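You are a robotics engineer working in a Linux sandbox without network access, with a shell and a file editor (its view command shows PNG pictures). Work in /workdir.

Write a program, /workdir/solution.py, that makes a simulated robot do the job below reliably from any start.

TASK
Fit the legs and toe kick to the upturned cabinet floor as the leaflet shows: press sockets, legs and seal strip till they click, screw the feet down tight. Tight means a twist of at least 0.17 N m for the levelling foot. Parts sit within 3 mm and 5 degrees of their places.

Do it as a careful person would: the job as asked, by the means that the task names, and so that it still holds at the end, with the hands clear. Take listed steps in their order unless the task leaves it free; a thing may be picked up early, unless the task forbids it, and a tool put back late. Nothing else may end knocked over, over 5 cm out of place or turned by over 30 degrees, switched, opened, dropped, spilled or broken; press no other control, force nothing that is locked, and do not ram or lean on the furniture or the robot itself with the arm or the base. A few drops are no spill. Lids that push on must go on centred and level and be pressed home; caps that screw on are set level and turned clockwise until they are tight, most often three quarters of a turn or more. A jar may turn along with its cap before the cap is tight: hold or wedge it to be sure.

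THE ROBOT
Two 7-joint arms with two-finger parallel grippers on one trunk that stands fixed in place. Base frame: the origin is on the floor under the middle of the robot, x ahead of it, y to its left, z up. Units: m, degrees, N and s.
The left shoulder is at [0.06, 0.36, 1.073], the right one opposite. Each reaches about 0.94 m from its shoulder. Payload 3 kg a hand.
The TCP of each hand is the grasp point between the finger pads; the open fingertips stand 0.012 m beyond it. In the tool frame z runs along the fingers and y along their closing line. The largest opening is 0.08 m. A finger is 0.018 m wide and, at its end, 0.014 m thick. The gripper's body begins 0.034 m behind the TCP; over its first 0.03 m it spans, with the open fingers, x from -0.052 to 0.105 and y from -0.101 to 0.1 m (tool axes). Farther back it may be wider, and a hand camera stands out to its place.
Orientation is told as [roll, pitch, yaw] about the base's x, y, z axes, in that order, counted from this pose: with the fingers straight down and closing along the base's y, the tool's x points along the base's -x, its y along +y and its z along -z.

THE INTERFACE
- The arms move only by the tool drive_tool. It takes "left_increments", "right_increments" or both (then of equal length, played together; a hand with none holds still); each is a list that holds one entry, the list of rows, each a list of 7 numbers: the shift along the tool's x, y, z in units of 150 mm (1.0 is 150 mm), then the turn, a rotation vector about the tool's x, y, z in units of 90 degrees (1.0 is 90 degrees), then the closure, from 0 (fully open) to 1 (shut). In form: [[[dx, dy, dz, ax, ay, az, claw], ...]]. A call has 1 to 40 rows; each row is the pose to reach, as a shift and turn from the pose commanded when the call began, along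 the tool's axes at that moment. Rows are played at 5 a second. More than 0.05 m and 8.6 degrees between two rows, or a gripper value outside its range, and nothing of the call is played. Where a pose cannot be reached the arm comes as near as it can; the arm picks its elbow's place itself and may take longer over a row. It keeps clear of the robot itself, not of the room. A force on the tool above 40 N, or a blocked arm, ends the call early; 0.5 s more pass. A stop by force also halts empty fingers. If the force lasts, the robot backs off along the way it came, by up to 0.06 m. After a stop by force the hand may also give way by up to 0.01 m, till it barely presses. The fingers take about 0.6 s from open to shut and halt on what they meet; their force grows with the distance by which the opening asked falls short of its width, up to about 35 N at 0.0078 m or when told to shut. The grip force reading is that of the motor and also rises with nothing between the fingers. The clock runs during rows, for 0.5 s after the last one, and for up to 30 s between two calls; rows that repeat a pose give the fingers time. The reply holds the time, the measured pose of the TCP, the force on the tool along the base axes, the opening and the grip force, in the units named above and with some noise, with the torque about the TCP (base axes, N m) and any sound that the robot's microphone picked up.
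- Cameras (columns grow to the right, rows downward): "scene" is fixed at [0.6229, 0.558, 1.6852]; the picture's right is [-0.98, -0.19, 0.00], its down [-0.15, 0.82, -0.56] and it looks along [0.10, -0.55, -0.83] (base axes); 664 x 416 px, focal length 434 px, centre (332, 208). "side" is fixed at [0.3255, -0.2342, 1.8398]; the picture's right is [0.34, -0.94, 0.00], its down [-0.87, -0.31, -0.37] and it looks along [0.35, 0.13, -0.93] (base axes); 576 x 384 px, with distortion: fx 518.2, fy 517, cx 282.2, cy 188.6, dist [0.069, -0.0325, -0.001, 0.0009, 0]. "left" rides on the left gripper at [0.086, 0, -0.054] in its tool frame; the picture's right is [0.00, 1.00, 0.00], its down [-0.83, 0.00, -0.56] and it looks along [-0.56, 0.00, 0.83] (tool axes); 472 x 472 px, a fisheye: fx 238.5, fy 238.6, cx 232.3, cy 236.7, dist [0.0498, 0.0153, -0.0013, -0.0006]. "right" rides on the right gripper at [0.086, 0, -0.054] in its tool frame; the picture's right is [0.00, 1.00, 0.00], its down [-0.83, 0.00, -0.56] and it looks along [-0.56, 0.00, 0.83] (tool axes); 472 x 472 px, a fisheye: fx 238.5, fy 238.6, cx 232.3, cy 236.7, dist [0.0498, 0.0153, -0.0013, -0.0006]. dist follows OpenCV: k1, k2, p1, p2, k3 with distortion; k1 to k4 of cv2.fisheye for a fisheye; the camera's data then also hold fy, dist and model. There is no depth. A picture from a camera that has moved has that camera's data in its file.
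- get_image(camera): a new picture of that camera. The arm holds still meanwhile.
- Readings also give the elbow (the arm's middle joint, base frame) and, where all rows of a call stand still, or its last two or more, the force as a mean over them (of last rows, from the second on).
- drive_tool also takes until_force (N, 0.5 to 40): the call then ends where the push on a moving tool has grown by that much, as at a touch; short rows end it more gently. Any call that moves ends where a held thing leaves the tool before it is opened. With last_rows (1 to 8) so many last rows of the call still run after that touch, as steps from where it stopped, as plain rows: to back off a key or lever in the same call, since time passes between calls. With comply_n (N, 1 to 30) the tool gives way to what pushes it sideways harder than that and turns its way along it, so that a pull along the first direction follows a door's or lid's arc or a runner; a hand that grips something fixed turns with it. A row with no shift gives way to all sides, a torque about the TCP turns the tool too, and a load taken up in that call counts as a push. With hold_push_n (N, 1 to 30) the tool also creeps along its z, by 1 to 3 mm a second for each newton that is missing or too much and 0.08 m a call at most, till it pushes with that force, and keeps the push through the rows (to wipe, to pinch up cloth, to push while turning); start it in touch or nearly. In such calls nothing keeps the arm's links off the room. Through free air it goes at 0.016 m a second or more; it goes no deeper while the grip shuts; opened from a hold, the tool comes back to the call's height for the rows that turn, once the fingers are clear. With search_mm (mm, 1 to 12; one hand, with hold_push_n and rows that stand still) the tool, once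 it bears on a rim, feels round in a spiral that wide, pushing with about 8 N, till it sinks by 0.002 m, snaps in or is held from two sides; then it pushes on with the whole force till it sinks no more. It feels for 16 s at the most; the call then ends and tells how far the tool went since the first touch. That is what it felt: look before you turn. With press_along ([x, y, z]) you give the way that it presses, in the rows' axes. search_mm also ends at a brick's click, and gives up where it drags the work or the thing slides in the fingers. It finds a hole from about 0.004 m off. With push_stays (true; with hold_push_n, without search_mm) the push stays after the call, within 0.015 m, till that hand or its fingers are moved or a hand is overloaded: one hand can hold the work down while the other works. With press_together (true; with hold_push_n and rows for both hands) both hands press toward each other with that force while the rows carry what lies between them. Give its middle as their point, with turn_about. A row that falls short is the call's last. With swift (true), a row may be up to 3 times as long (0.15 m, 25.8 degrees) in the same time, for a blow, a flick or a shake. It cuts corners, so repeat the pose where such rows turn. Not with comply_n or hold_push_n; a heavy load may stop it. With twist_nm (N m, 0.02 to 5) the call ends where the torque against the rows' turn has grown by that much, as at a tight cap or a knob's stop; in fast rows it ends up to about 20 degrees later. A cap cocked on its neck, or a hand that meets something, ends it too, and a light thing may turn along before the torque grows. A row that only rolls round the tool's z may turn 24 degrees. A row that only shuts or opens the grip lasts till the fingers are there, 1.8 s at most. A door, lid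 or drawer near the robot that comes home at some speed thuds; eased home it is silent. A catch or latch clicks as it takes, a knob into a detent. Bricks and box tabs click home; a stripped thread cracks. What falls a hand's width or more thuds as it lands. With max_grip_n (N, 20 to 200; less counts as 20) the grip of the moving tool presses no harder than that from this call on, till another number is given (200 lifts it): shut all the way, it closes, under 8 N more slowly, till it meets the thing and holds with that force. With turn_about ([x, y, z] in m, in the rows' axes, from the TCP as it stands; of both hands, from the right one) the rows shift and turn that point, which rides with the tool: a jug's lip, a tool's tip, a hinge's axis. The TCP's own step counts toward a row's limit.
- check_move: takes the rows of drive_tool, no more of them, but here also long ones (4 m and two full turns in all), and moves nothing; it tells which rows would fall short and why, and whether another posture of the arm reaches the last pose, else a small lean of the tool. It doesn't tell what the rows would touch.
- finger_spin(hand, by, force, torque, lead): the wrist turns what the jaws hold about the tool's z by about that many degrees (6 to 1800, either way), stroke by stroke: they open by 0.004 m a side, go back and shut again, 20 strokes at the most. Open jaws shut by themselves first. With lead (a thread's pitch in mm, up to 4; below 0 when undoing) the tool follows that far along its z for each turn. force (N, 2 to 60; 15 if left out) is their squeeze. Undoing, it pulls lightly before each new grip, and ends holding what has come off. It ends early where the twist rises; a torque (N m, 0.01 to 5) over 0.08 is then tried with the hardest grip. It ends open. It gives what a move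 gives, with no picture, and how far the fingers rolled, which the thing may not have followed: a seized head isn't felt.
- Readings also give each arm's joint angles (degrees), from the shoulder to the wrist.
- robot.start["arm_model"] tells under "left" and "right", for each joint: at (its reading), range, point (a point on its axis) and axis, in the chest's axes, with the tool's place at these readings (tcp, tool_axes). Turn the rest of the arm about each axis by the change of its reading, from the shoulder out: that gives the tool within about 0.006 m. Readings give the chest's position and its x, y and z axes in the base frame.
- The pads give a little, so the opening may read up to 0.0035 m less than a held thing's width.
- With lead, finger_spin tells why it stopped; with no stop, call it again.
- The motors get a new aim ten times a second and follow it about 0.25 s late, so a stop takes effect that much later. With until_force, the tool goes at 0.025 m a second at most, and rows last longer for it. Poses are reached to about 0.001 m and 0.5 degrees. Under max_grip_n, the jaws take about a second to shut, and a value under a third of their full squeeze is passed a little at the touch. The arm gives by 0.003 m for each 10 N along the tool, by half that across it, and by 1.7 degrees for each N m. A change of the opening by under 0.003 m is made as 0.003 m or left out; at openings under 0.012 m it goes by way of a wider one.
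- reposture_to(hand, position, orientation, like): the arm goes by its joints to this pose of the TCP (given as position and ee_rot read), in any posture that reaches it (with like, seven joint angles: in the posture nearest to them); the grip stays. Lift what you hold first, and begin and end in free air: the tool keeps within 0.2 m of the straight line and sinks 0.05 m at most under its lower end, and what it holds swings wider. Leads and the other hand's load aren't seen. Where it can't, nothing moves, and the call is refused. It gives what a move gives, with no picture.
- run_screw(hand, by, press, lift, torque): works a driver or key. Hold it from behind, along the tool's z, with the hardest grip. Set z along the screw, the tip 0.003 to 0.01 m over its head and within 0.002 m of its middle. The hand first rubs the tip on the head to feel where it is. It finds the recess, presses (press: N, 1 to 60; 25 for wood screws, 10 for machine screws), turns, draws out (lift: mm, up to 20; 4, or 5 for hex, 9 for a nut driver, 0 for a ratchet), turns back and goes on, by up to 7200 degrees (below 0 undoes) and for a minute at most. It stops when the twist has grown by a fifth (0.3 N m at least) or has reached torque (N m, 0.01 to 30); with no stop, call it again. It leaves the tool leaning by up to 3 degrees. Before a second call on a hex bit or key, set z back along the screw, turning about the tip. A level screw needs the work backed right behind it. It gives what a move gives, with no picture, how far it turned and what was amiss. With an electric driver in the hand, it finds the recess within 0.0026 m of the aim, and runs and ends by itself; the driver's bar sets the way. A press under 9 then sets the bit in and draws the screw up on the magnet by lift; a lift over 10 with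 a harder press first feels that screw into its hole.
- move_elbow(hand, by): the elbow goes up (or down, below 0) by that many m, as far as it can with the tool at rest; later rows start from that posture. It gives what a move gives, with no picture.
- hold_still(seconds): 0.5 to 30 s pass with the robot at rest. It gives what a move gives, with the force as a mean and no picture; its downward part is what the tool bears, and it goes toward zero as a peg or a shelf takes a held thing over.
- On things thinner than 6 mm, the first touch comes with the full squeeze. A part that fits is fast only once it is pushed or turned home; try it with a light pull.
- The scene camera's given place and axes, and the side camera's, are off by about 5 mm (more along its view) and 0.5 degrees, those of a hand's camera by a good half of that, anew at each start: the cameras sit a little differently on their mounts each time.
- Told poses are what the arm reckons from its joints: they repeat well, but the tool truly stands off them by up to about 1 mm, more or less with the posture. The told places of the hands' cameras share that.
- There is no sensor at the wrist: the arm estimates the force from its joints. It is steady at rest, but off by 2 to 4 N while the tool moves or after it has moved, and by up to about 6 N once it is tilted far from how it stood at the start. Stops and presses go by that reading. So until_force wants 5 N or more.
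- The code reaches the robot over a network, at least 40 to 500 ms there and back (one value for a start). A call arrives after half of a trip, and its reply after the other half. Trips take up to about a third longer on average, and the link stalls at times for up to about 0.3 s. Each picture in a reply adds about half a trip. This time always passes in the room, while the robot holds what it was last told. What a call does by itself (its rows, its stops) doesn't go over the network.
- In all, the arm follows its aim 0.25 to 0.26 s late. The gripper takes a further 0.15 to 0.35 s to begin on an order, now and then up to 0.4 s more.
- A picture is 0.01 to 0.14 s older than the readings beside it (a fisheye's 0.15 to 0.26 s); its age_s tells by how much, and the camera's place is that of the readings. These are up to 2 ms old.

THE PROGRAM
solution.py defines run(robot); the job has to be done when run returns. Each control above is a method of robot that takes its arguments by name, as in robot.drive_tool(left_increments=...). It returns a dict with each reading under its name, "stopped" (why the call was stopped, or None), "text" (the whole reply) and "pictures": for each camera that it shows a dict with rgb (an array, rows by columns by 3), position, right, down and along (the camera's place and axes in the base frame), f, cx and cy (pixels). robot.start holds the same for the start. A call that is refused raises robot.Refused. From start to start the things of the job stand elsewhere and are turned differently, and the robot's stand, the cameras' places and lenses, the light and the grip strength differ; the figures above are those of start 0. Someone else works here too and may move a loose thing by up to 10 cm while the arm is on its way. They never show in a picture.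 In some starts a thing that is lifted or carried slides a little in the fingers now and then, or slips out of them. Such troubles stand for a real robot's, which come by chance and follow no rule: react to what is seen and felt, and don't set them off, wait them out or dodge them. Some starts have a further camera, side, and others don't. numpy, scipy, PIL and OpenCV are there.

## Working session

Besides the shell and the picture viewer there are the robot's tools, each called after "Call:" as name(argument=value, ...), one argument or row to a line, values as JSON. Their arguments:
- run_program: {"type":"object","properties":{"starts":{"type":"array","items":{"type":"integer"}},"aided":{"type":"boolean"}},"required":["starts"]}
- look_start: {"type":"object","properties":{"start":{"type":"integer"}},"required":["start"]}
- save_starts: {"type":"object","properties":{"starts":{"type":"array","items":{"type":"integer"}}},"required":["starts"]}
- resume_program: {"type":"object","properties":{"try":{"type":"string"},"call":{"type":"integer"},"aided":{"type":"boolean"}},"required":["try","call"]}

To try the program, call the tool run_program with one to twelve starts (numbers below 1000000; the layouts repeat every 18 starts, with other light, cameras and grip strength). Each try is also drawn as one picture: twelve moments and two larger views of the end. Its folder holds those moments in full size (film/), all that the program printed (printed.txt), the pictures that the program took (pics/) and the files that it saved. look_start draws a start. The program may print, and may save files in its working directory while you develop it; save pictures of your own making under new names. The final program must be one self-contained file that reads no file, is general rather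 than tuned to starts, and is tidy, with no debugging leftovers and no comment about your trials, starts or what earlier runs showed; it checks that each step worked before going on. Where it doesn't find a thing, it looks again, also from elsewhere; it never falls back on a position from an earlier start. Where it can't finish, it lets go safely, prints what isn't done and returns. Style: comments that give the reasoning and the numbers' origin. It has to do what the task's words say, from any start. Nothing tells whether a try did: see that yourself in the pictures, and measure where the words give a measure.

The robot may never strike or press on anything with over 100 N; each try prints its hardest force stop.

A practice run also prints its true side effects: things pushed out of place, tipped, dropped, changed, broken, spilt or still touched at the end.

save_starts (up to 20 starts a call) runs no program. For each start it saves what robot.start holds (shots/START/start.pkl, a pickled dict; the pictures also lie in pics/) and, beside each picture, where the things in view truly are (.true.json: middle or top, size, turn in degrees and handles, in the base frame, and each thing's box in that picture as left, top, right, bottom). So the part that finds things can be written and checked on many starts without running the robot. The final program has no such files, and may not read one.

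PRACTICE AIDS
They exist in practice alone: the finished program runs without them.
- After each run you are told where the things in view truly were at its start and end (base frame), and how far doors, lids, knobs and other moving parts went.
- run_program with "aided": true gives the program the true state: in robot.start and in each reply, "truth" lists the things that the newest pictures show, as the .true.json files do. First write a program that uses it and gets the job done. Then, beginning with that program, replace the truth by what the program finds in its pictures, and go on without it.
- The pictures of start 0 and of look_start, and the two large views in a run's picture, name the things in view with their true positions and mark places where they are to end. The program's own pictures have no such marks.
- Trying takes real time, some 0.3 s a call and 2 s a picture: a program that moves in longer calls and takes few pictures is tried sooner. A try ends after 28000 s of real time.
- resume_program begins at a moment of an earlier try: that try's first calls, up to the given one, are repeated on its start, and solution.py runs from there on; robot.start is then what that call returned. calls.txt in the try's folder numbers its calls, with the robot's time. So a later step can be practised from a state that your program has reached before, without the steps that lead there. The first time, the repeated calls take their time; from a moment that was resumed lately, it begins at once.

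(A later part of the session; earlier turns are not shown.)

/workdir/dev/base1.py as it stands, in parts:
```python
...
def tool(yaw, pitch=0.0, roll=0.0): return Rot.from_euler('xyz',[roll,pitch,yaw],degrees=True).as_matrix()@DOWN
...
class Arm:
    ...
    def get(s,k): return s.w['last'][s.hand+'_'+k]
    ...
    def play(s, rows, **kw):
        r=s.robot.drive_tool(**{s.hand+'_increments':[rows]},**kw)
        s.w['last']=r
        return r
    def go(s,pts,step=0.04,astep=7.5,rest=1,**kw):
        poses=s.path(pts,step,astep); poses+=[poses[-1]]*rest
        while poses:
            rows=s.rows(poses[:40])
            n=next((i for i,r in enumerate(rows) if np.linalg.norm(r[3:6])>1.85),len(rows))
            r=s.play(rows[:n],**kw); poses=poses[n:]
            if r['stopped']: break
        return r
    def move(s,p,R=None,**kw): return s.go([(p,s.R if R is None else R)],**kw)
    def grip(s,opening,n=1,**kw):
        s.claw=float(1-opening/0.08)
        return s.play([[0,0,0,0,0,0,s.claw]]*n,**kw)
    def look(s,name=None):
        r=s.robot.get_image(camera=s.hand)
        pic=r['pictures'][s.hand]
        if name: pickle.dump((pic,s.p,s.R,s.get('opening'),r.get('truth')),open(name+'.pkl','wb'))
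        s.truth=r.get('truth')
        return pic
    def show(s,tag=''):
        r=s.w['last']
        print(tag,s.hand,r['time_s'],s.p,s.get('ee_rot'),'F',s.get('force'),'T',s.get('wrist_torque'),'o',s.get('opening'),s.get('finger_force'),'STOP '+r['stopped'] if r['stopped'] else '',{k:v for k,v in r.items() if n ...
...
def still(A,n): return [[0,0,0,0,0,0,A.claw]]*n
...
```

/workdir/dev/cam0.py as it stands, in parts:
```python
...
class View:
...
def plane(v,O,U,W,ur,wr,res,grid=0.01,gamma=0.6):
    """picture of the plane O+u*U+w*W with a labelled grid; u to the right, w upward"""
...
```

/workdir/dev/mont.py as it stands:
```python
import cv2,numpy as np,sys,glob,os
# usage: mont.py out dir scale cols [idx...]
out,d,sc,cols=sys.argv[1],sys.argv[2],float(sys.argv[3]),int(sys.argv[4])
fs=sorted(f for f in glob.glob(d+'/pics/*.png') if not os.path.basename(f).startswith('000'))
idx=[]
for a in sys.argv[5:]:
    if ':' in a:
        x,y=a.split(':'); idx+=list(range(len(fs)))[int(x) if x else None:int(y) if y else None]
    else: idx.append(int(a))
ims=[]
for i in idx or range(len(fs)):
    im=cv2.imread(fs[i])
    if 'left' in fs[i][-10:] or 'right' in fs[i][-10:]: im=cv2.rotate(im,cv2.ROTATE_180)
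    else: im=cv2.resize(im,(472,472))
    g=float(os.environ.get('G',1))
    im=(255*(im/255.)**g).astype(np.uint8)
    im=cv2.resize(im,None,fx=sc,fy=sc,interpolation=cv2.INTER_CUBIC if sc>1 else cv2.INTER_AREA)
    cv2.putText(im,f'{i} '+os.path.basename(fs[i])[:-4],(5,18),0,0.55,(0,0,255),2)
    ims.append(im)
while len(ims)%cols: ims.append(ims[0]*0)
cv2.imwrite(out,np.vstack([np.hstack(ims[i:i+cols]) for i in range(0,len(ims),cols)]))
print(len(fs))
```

Call:
resume_program(
  try="runs/014_start0",
  call=142,
  aided=true,
)

```text
start 0: the program ran to its end; ended at 333 s after 30 calls; force stops 0; side effects: cl foot3 is still touched; picture: runs/015_start0/film.png
truly, at the start (base frame, m): toe kick board middle [0.692, -0.389, 0.76], turned 180.0 degrees; leg socket middle [0.612, 0.118, 0.74], turned 137.0 degrees; leg socket middle [0.781, 0.343, 0.74], turned -28.0 degrees; leg socket middle [0.708, 0.124, 0.74], turned 65.0 degrees; leg socket middle [0.925, 0.328, 0.74], turned -129.0 degrees; cabinet leg middle [0.706, 0.285, 0.736], turned -97.0 degrees; cabinet leg middle [0.811, 0.249, 0.736], turned 162.0 degrees; cabinet leg middle [0.917, 0.25, 0.736], turned 176.0 degrees; cabinet leg middle [0.606, 0.234, 0.736], turned 99.0 degrees; levelling foot middle [0.583, -0.266, 0.736], turned -176.0 degrees; levelling foot middle [0.652, -0.294, 0.736], turned -93.0 degrees; levelling foot middle [0.784, -0.295, 0.736], turned 34.0 degrees; levelling foot middle [0.891, -0.347, 0.736], turned -23.0 degrees; floor seal strip middle [0.7, -0.488, 0.73], turned 171.0 degrees; cabinet floor panel middle [0.688, -0.085, 0.729], turned -90.0 degrees
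truly, at the end (base frame, m): toe kick board middle [0.63, -0.085, 0.778], turned -90.0 degrees; leg socket middle [0.644, 0.01, 0.748], turned 179.0 degrees; leg socket middle [0.781, 0.343, 0.74], turned -28.0 degrees; leg socket middle [0.642, -0.18, 0.748], turned 89.0 degrees; leg socket middle [0.925, 0.328, 0.74], turned -129.0 degrees; cabinet leg middle [0.642, -0.18, 0.783], turned 19.0 degrees; cabinet leg middle [0.762, 0.172, 0.736], turned -71.0 degrees; cabinet leg middle [0.917, 0.25, 0.736], turned 176.0 degrees; cabinet leg middle [0.644, 0.01, 0.783], turned 19.0 degrees; levelling foot middle [0.583, -0.266, 0.736], turned -176.0 degrees; levelling foot middle [0.652, -0.294, 0.736], turned -93.0 degrees; levelling foot middle [0.642, -0.18, 0.824], turned 133.0 degrees; levelling foot middle [0.891, -0.347, 0.736], turned -23.0 degrees; floor seal strip middle [0.7, -0.488, 0.73], turned 171.0 degrees; cabinet floor panel middle [0.688, -0.085, 0.729], turned -90.0 degrees; door plank middle [0.655, 0.428, 0.732], turned 0.0 degrees
.6, 4.9] T [-0.32, -0.29, 0.19] o 0.0491 34.7  
t4 right 314.1 [ 0.6432 -0.1814  0.8403] [-0.2, 0.2, 104.9] F [-2.5, -1.1, 3.5] T [-0.29, -0.23, 0.09] o 0.0491 35.3  
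t5 right 315.7 [ 0.6431 -0.1815  0.8402] [-0.4, 0.2, 89.8] F [-0.1, -0.2, 2.9] T [-0.34, -0.04, 0.27] o 0.0491 35.4  
t6 right 317.3 [ 0.6432 -0.1815  0.84  ] [-0.3, 0.1, 75.0] F [-3.5, -0.6, 4.0] T [-0.37, -0.11, 0.51] o 0.0491 34.6  
t7 right 318.9 [ 0.6431 -0.1798  0.84  ] [-0.3, 0.1, 61.9] F [-1.6, 2.3, 2.0] T [-0.33, -0.3, 1.35] o 0.0491 35.1  
[([0.642, -0.18, 0.824], 133.0, 0)]
[([0.642, -0.18, 0.783], 19.0, 0), ([0.644, 0.01, 0.783], 19.0, 0)]
t8 right 320.6 [ 0.6432 -0.1799  0.8399] [-0.2, 0.0, 47.3] F [-2.1, 0.0, 4.5] T [-0.13, -0.1, 1.55] o 0.0491 35.4  
[([0.642, -0.18, 0.824], 132.0, 0)]
[([0.642, -0.18, 0.783], 19.0, 0), ([0.644, 0.01, 0.783], 19.0, 0)]
t9 right 322.3 [ 0.6431 -0.1801  0.8399] [-0.1, -0.2, 32.0] F [-2.7, 1.0, 4.5] T [-0.25, -0.3, 1.5] o 0.0491 34.7  
[([0.642, -0.18, 0.824], 133.0, 0)]
[([0.642, -0.18, 0.783], 19.0, 0), ([0.644, 0.01, 0.783], 19.0, 0)]
t10 right 324.0 [ 0.6434 -0.1801  0.8399] [0.0, -0.2, 16.5] F [-2.9, 2.8, 5.2] T [-0.41, -0.25, 1.24] o 0.0491 34.4  
[([0.642, -0.18, 0.824], 133.0, 0)]
[([0.642, -0.18, 0.783], 19.0, 0), ([0.644, 0.01, 0.783], 19.0, 0)]
t11 right 325.7 [ 0.644  -0.1802  0.84  ] [0.1, 0.1, 1.2] F [-2.3, 2.7, 5.4] T [-0.25, -0.29, 1.11] o 0.0491 34.7  
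[([0.642, -0.18, 0.824], 133.0, 0)]
[([0.642, -0.18, 0.783], 19.0, 0), ([0.644, 0.01, 0.783], 19.0, 0)]
t12 right 327.4 [ 0.6437 -0.1804  0.8401] [0.0, -0.1, -13.5] F [-2.3, 2.4, 3.3] T [-0.22, -0.28, 1.27] o 0.0491 34.8  
[([0.642, -0.18, 0.824], 133.0, 0)]
[([0.642, -0.18, 0.783], 19.0, 0), ([0.644, 0.01, 0.783], 19.0, 0)]
t13 right 329.1 [ 0.6439 -0.1808  0.8401] [0.1, -0.3, -28.2] F [-2.1, 1.4, 3.6] T [-0.28, -0.2, 1.43] o 0.0491 35.4  
[([0.642, -0.18, 0.824], 133.0, 0)]
[([0.642, -0.18, 0.783], 19.0, 0), ([0.644, 0.01, 0.783], 19.0, 0)]
t14 right 330.8 [ 0.6438 -0.1812  0.84  ] [0.1, -0.1, -42.8] F [-2.1, 1.2, 2.8] T [-0.16, -0.24, 1.68] o 0.0491 35.0  
[([0.642, -0.18, 0.824], 132.0, 0)]
[([0.642, -0.18, 0.783], 19.0, 0), ([0.644, 0.01, 0.783], 19.0, 0)]
t15 right 332.5 [ 0.6434 -0.1813  0.8399] [0.1, -0.2, -58.2] F [-0.3, 1.1, 2.7] T [-0.24, -0.16, 1.44] o 0.0491 34.7  
[([0.642, -0.18, 0.824], 133.0, 0)]
[([0.642, -0.18, 0.783], 19.0, 0), ([0.644, 0.01, 0.783], 19.0, 0)]
[([0.642, -0.18, 0.824], 133.0, 0)]
[([0.642, -0.18, 0.783], 19.0, 0), ([0.644, 0.01, 0.783], 19.0, 0)]
```

```bash
cd /workdir/dev; cat > e12.py <<'EOF'
def tr(A,name):
    print([(t['centre'],t['yaw'],t['tilt']) for t in A.truth if name in t['name']])
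def run(robot):
    w={'last':robot.start}
    r=robot.hold_still(seconds=0.5); w['last']=r
    L=Arm(robot,'left',w); Rr=Arm(robot,'right',w)
    Rr.grip(0.07); Rr.move(Rr.p+[0,0,0.08])
    g=np.array([0.700,-0.4895,0.7355])
    Rr.grip(0.045); Rr.go([(g+[0,0,0.18],tool(-9)),(g+[0,0,0.05],tool(-9))]); Rr.show('hover'); Rr.look(); tr(Rr,'strip')
    r=Rr.move(g,step=0.01,until_force=8); Rr.show('down')
    if r['stopped']: return
    Rr.grip(0,2); Rr.show('grip'); Rr.look()
    t=np.array([0.605,-0.0865,0.818+0.0155])
    Rr.go([(g+[0,0,0.15],Rr.R),(t+[0,0,0.05],tool(90))],step=0.025); Rr.look(); tr(Rr,'strip'); tr(Rr,'toe')
    Rr.move(t+[0,0,0.004]); Rr.look(); Rr.show('over'); tr(Rr,'strip')
    for i in range(10):
        r=Rr.play([[0,0,0.002/0.15,0,0,0,Rr.claw]]); Rr.show(f'd{i}')
        if Rr.get('force')[2]>6: break
    Rr.look(); tr(Rr,'strip')
    for f in (10,15,20,25,30):
        r=Rr.play(still(Rr,6),hold_push_n=f); Rr.show(f'p{f}')
    Rr.look(); tr(Rr,'strip')
    Rr.grip(0.04); Rr.move(t+[0,0,0.1]); Rr.look(); tr(Rr,'strip'); tr(Rr,'toe')
EOF
cat base1.py e12.py > ../solution.py; tail -2 ../runs/015_start0/calls.txt
```

```text
171 332.6 s get_image
172 332.7 s get_image
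```

Call:
resume_program(
  try="runs/015_start0",
  call=172,
  aided=true,
)

```text
start 0: the program ran to its end; ended at 371 s after 31 calls; force stops 0; side effects: none; picture: runs/016_start0/film.png
truly, at the start (base frame, m): toe kick board middle [0.692, -0.389, 0.76], turned 180.0 degrees; leg socket middle [0.612, 0.118, 0.74], turned 137.0 degrees; leg socket middle [0.781, 0.343, 0.74], turned -28.0 degrees; leg socket middle [0.708, 0.124, 0.74], turned 65.0 degrees; leg socket middle [0.925, 0.328, 0.74], turned -129.0 degrees; cabinet leg middle [0.706, 0.285, 0.736], turned -97.0 degrees; cabinet leg middle [0.811, 0.249, 0.736], turned 162.0 degrees; cabinet leg middle [0.917, 0.25, 0.736], turned 176.0 degrees; cabinet leg middle [0.606, 0.234, 0.736], turned 99.0 degrees; levelling foot middle [0.583, -0.266, 0.736], turned -176.0 degrees; levelling foot middle [0.652, -0.294, 0.736], turned -93.0 degrees; levelling foot middle [0.784, -0.295, 0.736], turned 34.0 degrees; levelling foot middle [0.891, -0.347, 0.736], turned -23.0 degrees; floor seal strip middle [0.7, -0.488, 0.73], turned 171.0 degrees; cabinet floor panel middle [0.688, -0.085, 0.729], turned -90.0 degrees
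truly, at the end (base frame, m): toe kick board middle [0.631, -0.085, 0.778], turned -90.0 degrees; leg socket middle [0.644, 0.01, 0.748], turned 179.0 degrees; leg socket middle [0.781, 0.343, 0.74], turned -28.0 degrees; leg socket middle [0.642, -0.18, 0.748], turned 89.0 degrees; leg socket middle [0.925, 0.328, 0.74], turned -129.0 degrees; cabinet leg middle [0.642, -0.18, 0.783], turned 19.0 degrees; cabinet leg middle [0.762, 0.172, 0.736], turned -71.0 degrees; cabinet leg middle [0.917, 0.25, 0.736], turned 176.0 degrees; cabinet leg middle [0.644, 0.01, 0.783], turned 19.0 degrees; levelling foot middle [0.583, -0.266, 0.736], turned -176.0 degrees; levelling foot middle [0.652, -0.294, 0.736], turned -93.0 degrees; levelling foot middle [0.642, -0.18, 0.824], turned 133.0 degrees; levelling foot middle [0.891, -0.347, 0.736], turned -23.0 degrees; floor seal strip middle [0.605, -0.085, 0.818], turned -90.0 degrees; cabinet floor panel middle [0.688, -0.085, 0.729], turned -90.0 degrees; door plank middle [0.655, 0.428, 0.732], turned 0.0 degrees
hover right 340.6 [ 0.6997 -0.4896  0.7848] [0.0, 0.3, -9.0] F [-0.9, 2.4, -1.4] T [-0.23, -0.14, 0.15] o 0.0449 0.0  
[([0.7, -0.488, 0.73], 171.0, 0)]
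down right 343.5 [ 0.7001 -0.4896  0.7351] [0.0, 0.3, -9.0] F [-0.9, 1.4, 1.0] T [-0.22, -0.09, 0.03] o 0.0449 0.1  
grip right 344.8 [ 0.7    -0.4896  0.735 ] [0.0, 0.3, -9.0] F [-0.8, 1.4, 0.9] T [-0.22, -0.09, 0.03] o 0.0203 35.0  
[([0.604, -0.086, 0.879], -90.0, 1)]
[([0.63, -0.085, 0.778], -90.0, 0)]
over right 351.8 [ 0.606  -0.0862  0.8372] [-0.1, 0.1, 89.8] F [-0.5, 1.3, -1.3] T [-0.2, -0.13, 0.22] o 0.0203 35.2  
[([0.605, -0.086, 0.833], -90.0, 1)]
d0 right 352.8 [ 0.606  -0.0859  0.8358] [-0.1, 0.1, 89.8] F [0.1, 0.1, -1.0] T [-0.09, -0.06, 0.24] o 0.0203 35.2  
d1 right 353.5 [ 0.606  -0.0861  0.8336] [-0.1, 0.0, 89.8] F [-1.5, 1.1, 0.4] T [-0.19, -0.25, 0.22] o 0.0203 35.4  
d2 right 354.3 [ 0.6058 -0.0861  0.8315] [-0.1, 0.1, 89.7] F [-1.8, 2.2, 0.5] T [-0.32, -0.3, 0.29] o 0.0203 34.6  
d3 right 355.1 [ 0.606 -0.086  0.83 ] [-0.1, 0.0, 89.8] F [-1.1, 1.4, 0.8] T [-0.19, -0.27, 0.31] o 0.0203 35.0  
d4 right 355.9 [ 0.6057 -0.0862  0.8278] [-0.1, 0.1, 89.8] F [-0.4, 1.2, 0.6] T [-0.21, -0.16, 0.4] o 0.0203 35.0  
d5 right 356.6 [ 0.6057 -0.0862  0.825 ] [0.0, 0.1, 89.8] F [-1.2, 1.4, 0.4] T [-0.22, -0.13, 0.3] o 0.0203 34.6  
d6 right 357.4 [ 0.6058 -0.086   0.8246] [0.1, 0.2, 89.7] F [-1.3, 1.0, 2.3] T [-0.3, -0.1, 0.27] o 0.0203 34.9  
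d7 right 358.2 [ 0.6058 -0.0859  0.8242] [0.2, 0.3, 89.7] F [-2.2, 0.6, 7.5] T [-0.44, -0.02, 0.3] o 0.0203 35.1  
[([0.605, -0.085, 0.82], -90.0, 0)]
p10 right 360.1 [ 0.6059 -0.0859  0.8242] [0.2, 0.3, 89.8] F [-3.1, 1.6, 9.7] T [-0.46, 0.0, 0.27] o 0.0203 35.8  
p15 right 361.9 [ 0.6062 -0.0858  0.8241] [0.2, 0.3, 89.8] F [-4.9, 0.9, 14.0] T [-0.44, 0.06, 0.26] o 0.0203 34.8  
p20 right 363.7 [ 0.6062 -0.0858  0.8241] [0.1, 0.2, 89.8] F [-4.8, 0.3, 19.5] T [-0.44, 0.08, 0.27] o 0.0203 35.2  
p25 right 365.4 [ 0.606  -0.0858  0.8229] [0.0, 0.1, 89.8] F [-9.9, -1.7, 26.0] T [-0.42, 0.18, 0.31] o 0.0203 35.0  {'heard': 'snap'}
p30 right 367.2 [ 0.6062 -0.0856  0.8229] [-0.1, 0.1, 89.8] F [-9.1, -1.9, 29.4] T [-0.4, 0.16, 0.29] o 0.0203 35.0  
[([0.606, -0.085, 0.818], -90.0, 0)]
[([0.605, -0.085, 0.818], -90.0, 0)]
[([0.631, -0.085, 0.778], -90.0, 0)]
```

```bash
cd /workdir/dev; G=0.7 python3 mont.py ../v/a.png ../runs/016_start0 1.0 3 -7:-1; python3 - <<'EOF'
import cv2
im=cv2.imread('/workdir/runs/016_start0/film.png'); cv2.imwrite('/workdir/v/b.png',im[600:])
EOF
```

```text
8
```

View /workdir/v/a.png

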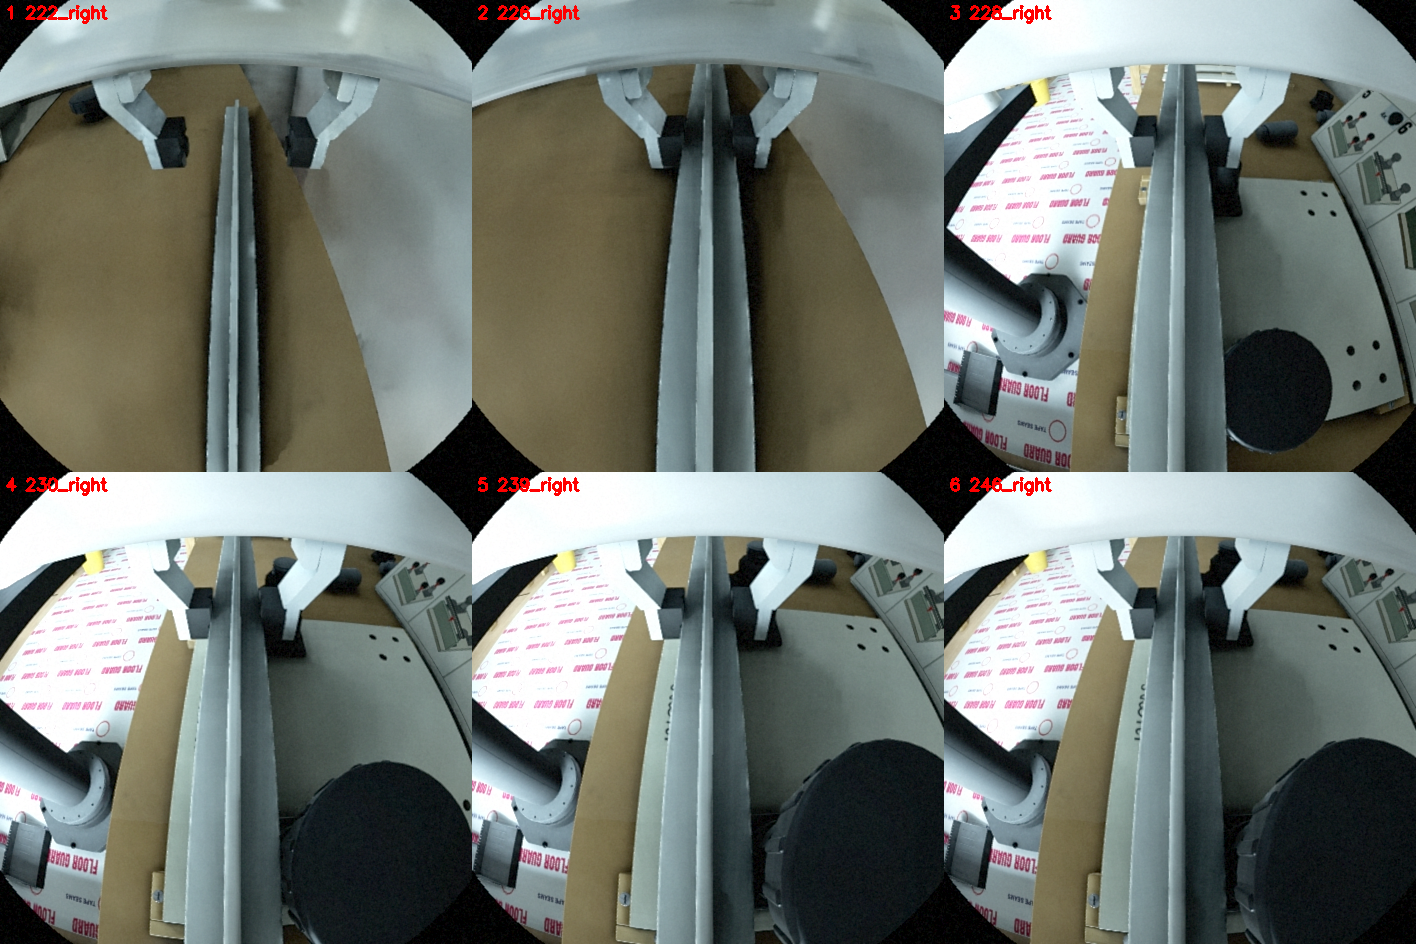

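```bash
cd /workdir/dev; ls ../runs/005_start5/*.pkl | xargs -n1 basename | tr '\n' ' '; cat > t1.py <<'EOF'
import pickle,cv2,numpy as np
rows=[]
for s in (0,5,8,15,16,30):
    ims=[]
    for n in ('sur_l0','sur_l1','sur_r0','sur_r1'):
        pic,p,R,o,t=pickle.load(open(f'../runs/005_start{s}/{n}.pkl','rb'))
        if s==0: print(n,p,pic['position'],pic['along'])
        im=cv2.rotate(pic['rgb'][...,::-1],cv2.ROTATE_180)
        ims.append(cv2.resize((255*(im/255.)**0.7).astype(np.uint8),(330,330),interpolation=cv2.INTER_AREA))
    rows.append(np.vstack(ims))
cv2.imwrite('../v/a.png',np.hstack(rows))
EOF
python3 t1.py; python3 - <<'EOF'
import json,glob
seen=set()
for f in sorted(glob.glob('/workdir/shots/*/pics/*.true.json')):
    for t in json.load(open(f))['things']:
        if t['name'] not in('cabinet leg','leg socket','levelling foot','toe kick board','floor seal strip','cabinet floor panel'):
            k=(t['name'],tuple(t['centre']),tuple(t['size']),t['yaw'])
            if k not in seen: seen.add(k); print(f.split('/')[3],k)
EOF
```

```text
cal_l0.pkl cal_l1.pkl cal_l2.pkl cal_l3.pkl cal_r0.pkl cal_r1.pkl cal_r2.pkl cal_r3.pkl find.pkl pre_board0.pkl pre_foot0.pkl pre_foot1.pkl pre_leg0.pkl pre_leg1.pkl pre_leg2.pkl pre_socket0.pkl pre_socket1.pkl pre_socket2.pkl pre_strip0.pkl sur_l0.pkl sur_l1.pkl sur_r0.pkl sur_r1.pkl truth.pkl sur_l0 [0.6671 0.2354 0.9886] [0.5922 0.2347 1.057 ] [ 0.4116  0.0016 -0.9114]
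sur_l1 [0.818  0.2342 0.9876] [0.7325 0.2338 1.0425] [ 0.5615  0.0031 -0.8275]
sur_r0 [ 0.6678 -0.3748  0.9887] [ 0.5925 -0.3755  1.0568] [ 0.409  -0.0025 -0.9125]
sur_r1 [ 0.8179 -0.3748  0.9868] [ 0.7324 -0.3764  1.0419] [ 0.5595  0.0028 -0.8288]
10 ('door plank', (0.655, 0.428, 0.732), (0.194, 0.044, 0.006), 0.0)
15 ('cabinet leg leaflet', (0.932, -0.033, 0.853), (0.42, 0.193, 0.265), -90.0)
17 ('door plank', (0.655, 0.578, 0.732), (0.194, 0.044, 0.006), 0.0)
17 ('door plank', (0.655, 0.503, 0.732), (0.194, 0.044, 0.006), 0.0)
2 ('cabinet leg leaflet', (0.93, -0.039, 0.853), (0.42, 0.193, 0.265), -90.0)
9 ('cabinet leg leaflet', (0.934, -0.025, 0.853), (0.42, 0.193, 0.265), -90.0)
```

View /workdir/v/a.png

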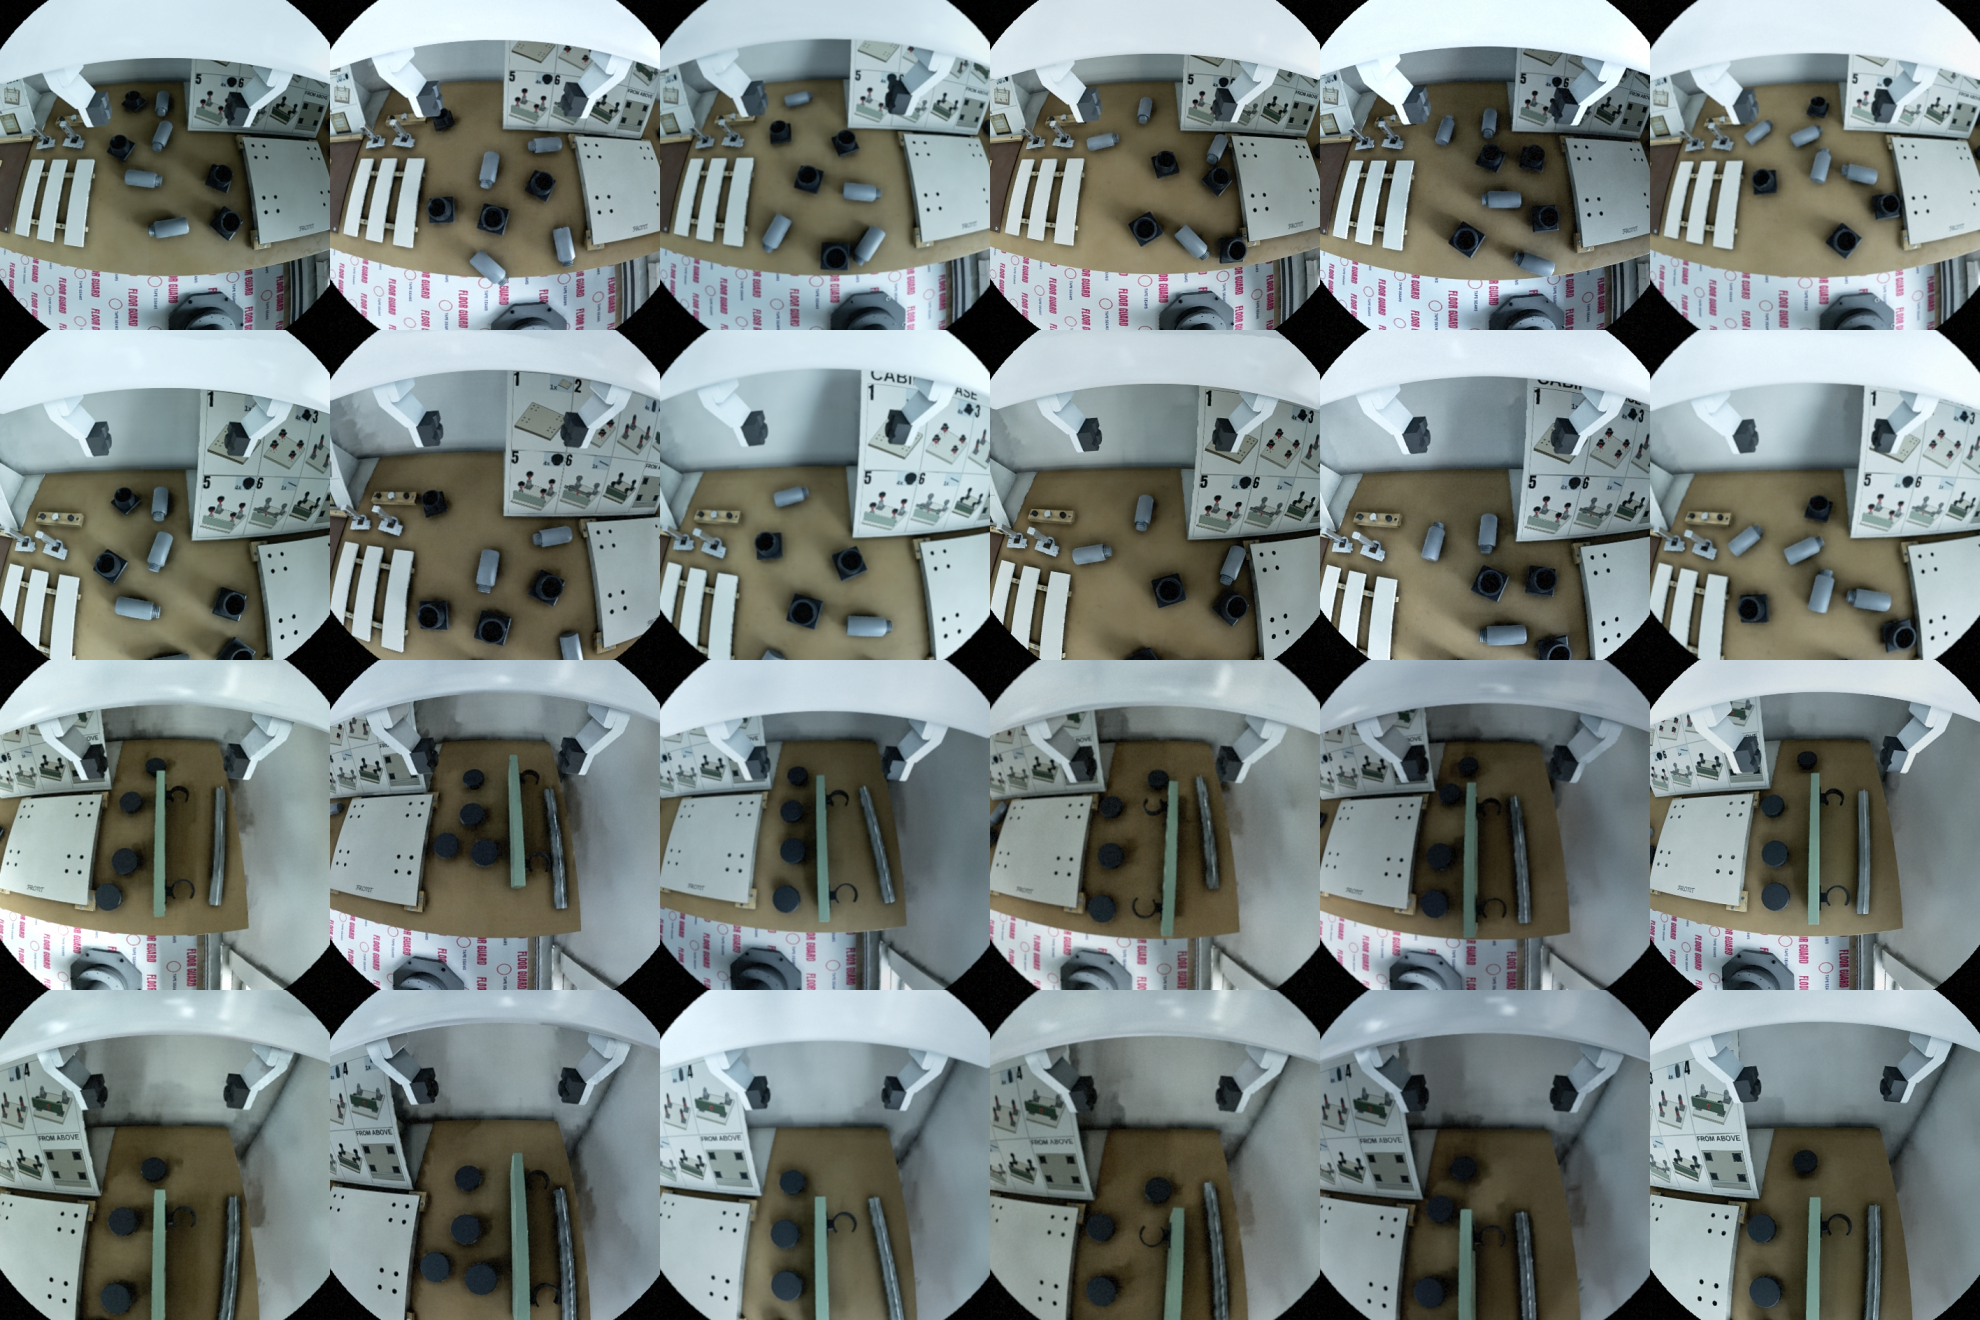

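```bash
cd /workdir/dev; cat > t2.py <<'EOF'
from cam0 import *
corr=np.load('corr0_r.npy')[:6]
ims=[]
for n in ('sur_r0','sur_r1'):
    pic,p,R,o,t=pickle.load(open(f'../runs/005_start0/{n}.pkl','rb'))
    v=View(pic,corr)
    ims.append(plane(v,[1.1,0,0],[0,-1,0],[0,0,1],(0.2,0.9),(0.45,1.0),0.001,0.05))
pic,p,R,o,t=pickle.load(open(f'../runs/005_start0/sur_r1.pkl','rb'))
a=plane(View(pic,corr),[0,0,0.72],[0,-1,0],[1,0,0],(0.0,0.7),(0.5,1.15),0.001,0.05)
pic,p,R,o,t=pickle.load(open(f'../runs/005_start0/sur_l1.pkl','rb'))
b=plane(View(pic,np.load('corr0_l.npy')[:6]),[0,0,0.72],[0,-1,0],[1,0,0],(-0.7,0.0),(0.5,1.15),0.001,0.05)
w=min(i.shape[1] for i in ims+[a,b])
cv2.imwrite('../v/a.png',np.vstack([np.hstack([i[:,:w] for i in ims]),np.hstack([b[:,:w],a[:,:w]])]))
EOF
python3 t2.py
```

```text
(no output)
```

View /workdir/v/a.png

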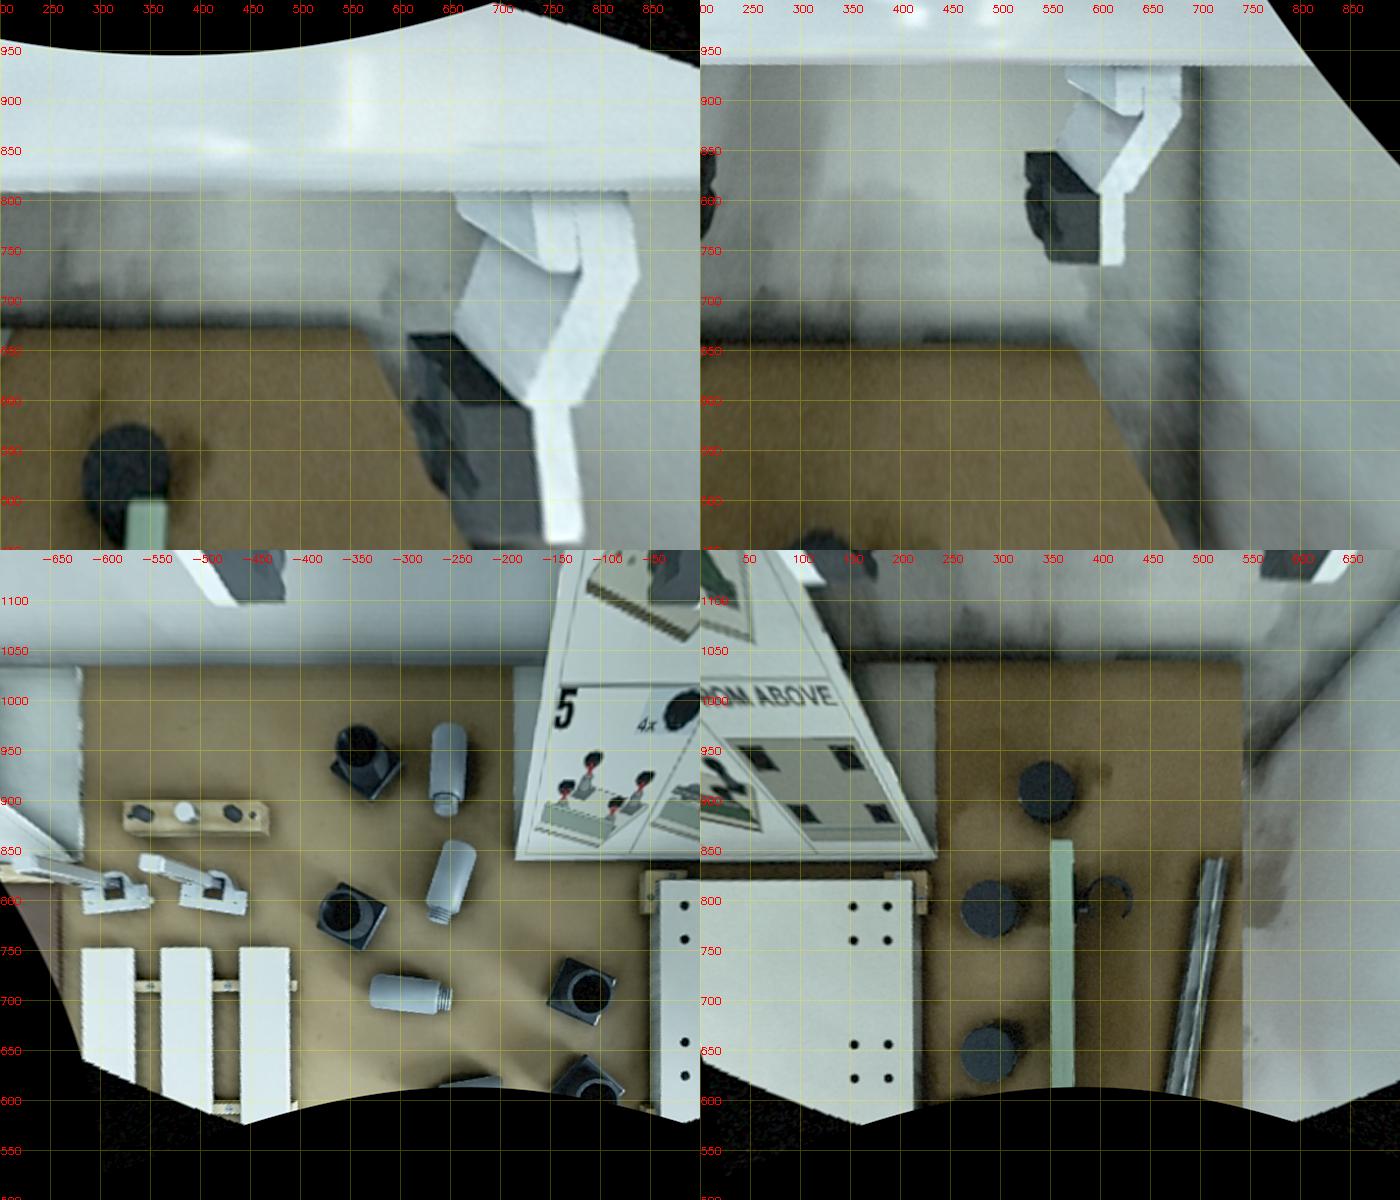

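```bash
cd /workdir/dev; cat > t3.py <<'EOF'
import pickle,cv2,numpy as np
rows=[]
for s in (0,5,8,15,16,30):
    ims=[]
    for n in ('sur_l0','sur_r0','pre_leg0','pre_foot0'):
        pic,p,R,o,t=pickle.load(open(f'../runs/005_start{s}/{n}.pkl','rb'))
        im=cv2.GaussianBlur(cv2.rotate(pic['rgb'],cv2.ROTATE_180).astype(np.float32),(0,0),0.8)
        c=np.log((im[...,0]+6)/(im[...,2]+6))
        g=cv2.applyColorMap(np.clip((c+0.4)/1.2*255,0,255).astype(np.uint8),cv2.COLORMAP_TURBO)
        ims.append(cv2.resize(g,(320,320),interpolation=cv2.INTER_AREA))
    rows.append(np.vstack(ims))
bar=cv2.applyColorMap(np.tile(np.linspace(0,255,1920).astype(np.uint8),(24,1)),cv2.COLORMAP_TURBO)
for v in np.arange(-0.4,0.8,0.1): cv2.putText(bar,f'{v:.1f}',(int((v+0.4)/1.2*1920),18),0,0.6,(255,255,255),2)
cv2.imwrite('../v/a.png',np.vstack([np.hstack(rows),bar]))
EOF
python3 t3.py
```

```text
(no output)
```

View /workdir/v/a.png

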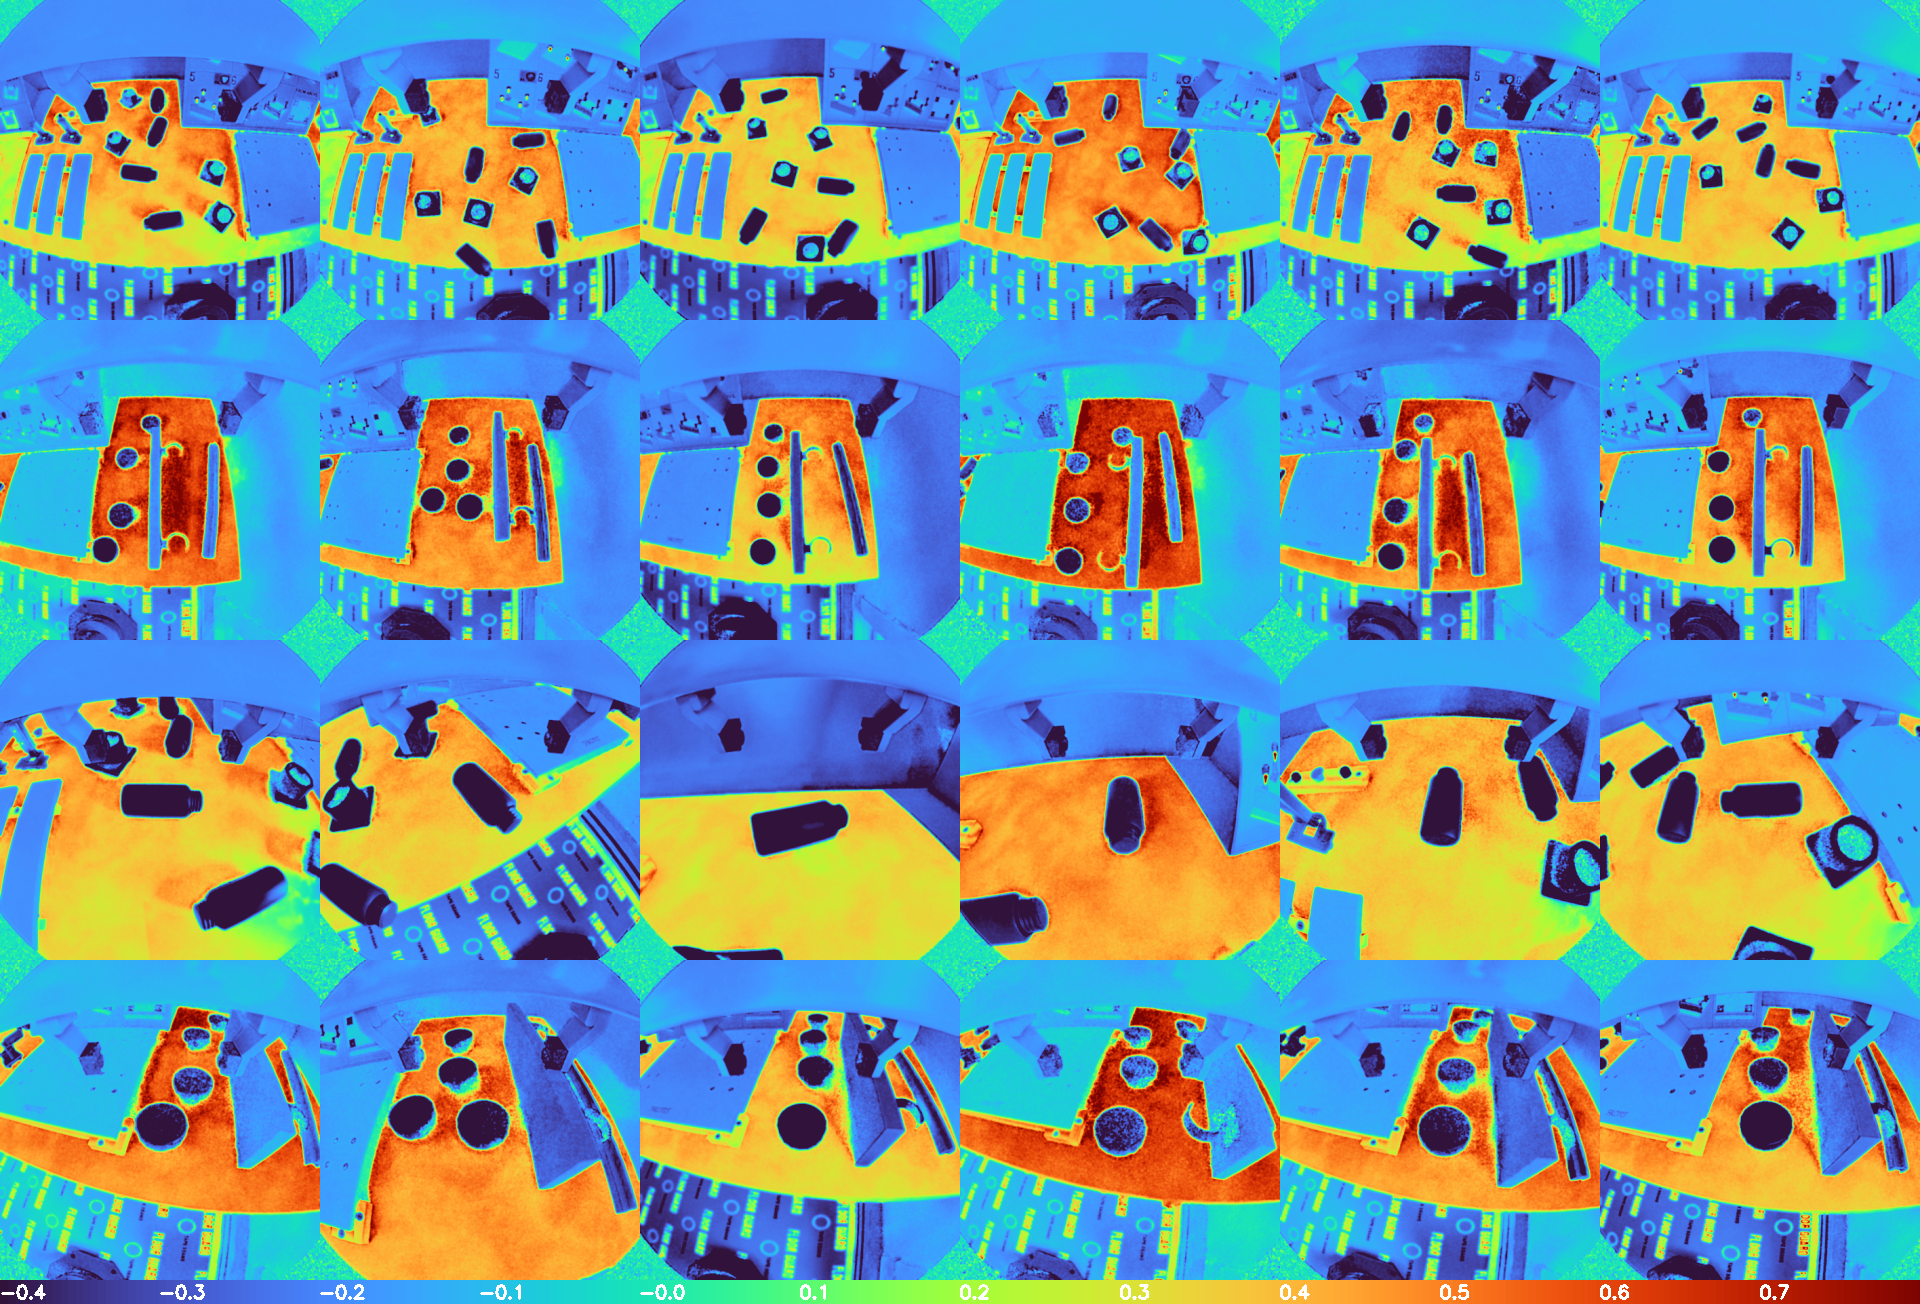

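```bash
cd /workdir/dev; cat cal.py; sed -n 1,200p e5.py | head -60; python3 -c "
import pickle
pic=pickle.load(open('../runs/005_start0/find.pkl','rb'))[0]
print({k:v for k,v in pic.items() if k!='rgb'})
import cv2,numpy,scipy,sys; print(cv2.__version__,numpy.__version__,scipy.__version__,sys.version)"; nproc; free -g
```

```text
from cam0 import *
import sys
np.set_printoptions(precision=2,suppress=True,linewidth=150)
G=np.array([[0.688+gx+a,-0.085+gy+b,0.738] for gx in(-0.044,0.086) for gy in(-0.095,0.095) for a in(-.016,.016) for b in(-.016,.016)])
C=np.array([0.688,-0.085,0.738])
for h in 'rl':
    V=[View(pickle.load(open(f,'rb'))[0]) for f in sorted(glob.glob(f'../runs/004_start0/cal_{h}*.pkl'))]
    obs=[]
    for k,v in enumerate(V):
        H=holes(v)
        for q in H:
            d=np.linalg.norm(G-q[:3],axis=1)
            if d.min()<0.012: obs.append((k,d.argmin(),v.project(q[:3])))
    K=np.array([o[0] for o in obs]); I=np.array([o[1] for o in obs]); UV=np.array([o[2] for o in obs])
    for mode in range(3):
      def res(x):
        P=(G-C)*[1+x[10],1+x[11],1]@Rot.from_rotvec([0,0,x[9]]).as_matrix().T+C+x[6:9]
        out=np.zeros_like(UV)
        for k,v in enumerate(V):
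            v.set(x[:6]); f0=v.f.copy();c0=v.c.copy(); v.f=f0*(1+x[12]); v.c=c0+x[13:15]*100
            out[K==k]=v.project(P[I[K==k]])-UV[K==k]; v.f=f0; v.c=c0
        return np.r_[out.ravel(),x[10:12]*(1e5 if mode!=1 else 0),x[12:15]*(1e5 if mode!=2 else 0)]
      r=least_squares(res,np.zeros(15),x_scale=0.001,loss='soft_l1',f_scale=0.5)
      x=r.x; print(h,len(obs),'corr mm',x[:3]*1000,'deg',np.degrees(x[3:6]),'panel',x[6:9]*1000,np.degrees(x[9]).round(2),x[10:]*100,'rms',r.fun.std().round(3))
      if mode==0: np.save(f'corr0_{h}.npy',x[:6])
    # per view free pose
    for k,v in enumerate(V):
        def res(x):
            v.set(x); return (v.project(G[I[K==k]])-UV[K==k]).ravel()
        r=least_squares(res,np.zeros(6),x_scale=0.001)
        print('  ',k,(K==k).sum(),r.x[:3]*1000,np.degrees(r.x[3:]),r.fun.std().round(3))
def tx(r): 
    print('   |',' / '.join(l for l in r['text'].split('\n') if not l.startswith(('left_','right_','chest','time_s'))))
def run(robot):
    w={'last':robot.start}
    L=Arm(robot,'left',w); Rr=Arm(robot,'right',w)
    Rr.move([0.45,-0.4,1.05],tool(0))
    s=np.array([0.612,0.118,0.72]); y=137-180
    L.go([(s+[0,0,0.15],tool(y)),(s+[0,0,0.07],tool(y))])
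    L.grip(0.06)
    L.move(s+[0,0,0.031],step=0.01); L.show('down')
    L.grip(0.0,2); L.show('grip')
    L.move(s+[0,0,0.075],step=0.01); L.show('up'); L.look('held')
    t=np.array([0.644,0.0095,0.738])
    L.move(t+[0,0,0.055],tool(0.2)); L.look('over')
    L.move(t+[0,0,0.035]); L.look('over2'); L.show()
    for i in range(14):
        r=L.play([[0,0,0.001/0.15,0,0,0,L.claw]]); L.show(f'd{i}')
        if L.get('force')[2]>8: break
    r=L.play([[0,0,0,0,0,0,L.claw]]*10,hold_push_n=15); L.show('p15'); tx(r)
    r=L.play([[0,0,0,0,0,0,L.claw]]*10,hold_push_n=30); L.show('p30'); tx(r)
    L.look('in')
    r=L.move(L.p+[0,0,0.005],step=0.002,until_force=6); L.show('pull'); tx(r)
    L.grip(0.06); L.move(t+[0,0,0.08]); L.look('after')
{'position': array([ 0.5136, -0.1511,  1.0839]), 'right': array([5.e-04, 1.e+00, 2.e-04]), 'down': array([ 8.253e-01, -5.000e-04,  5.648e-01]), 'along': array([ 5.648e-01, -1.000e-04, -8.253e-01]), 'f': 238.5, 'cx': 232.3, 'cy': 236.7, 'fy': 238.6, 'dist': array([ 0.0498,  0.0153, -0.0013, -0.0006]), 'model': 'fisheye', 'age_s': 0.238}
4.12.0 2.3.5 1.16.1 3.13.15 (main, Aug  5 2026, 12:25:43) [GCC 15.3.0]
2
               total        used        free      shared  buff/cache   available
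Mem:               3           0           3           0           0           3
Swap:              0           0           0
```

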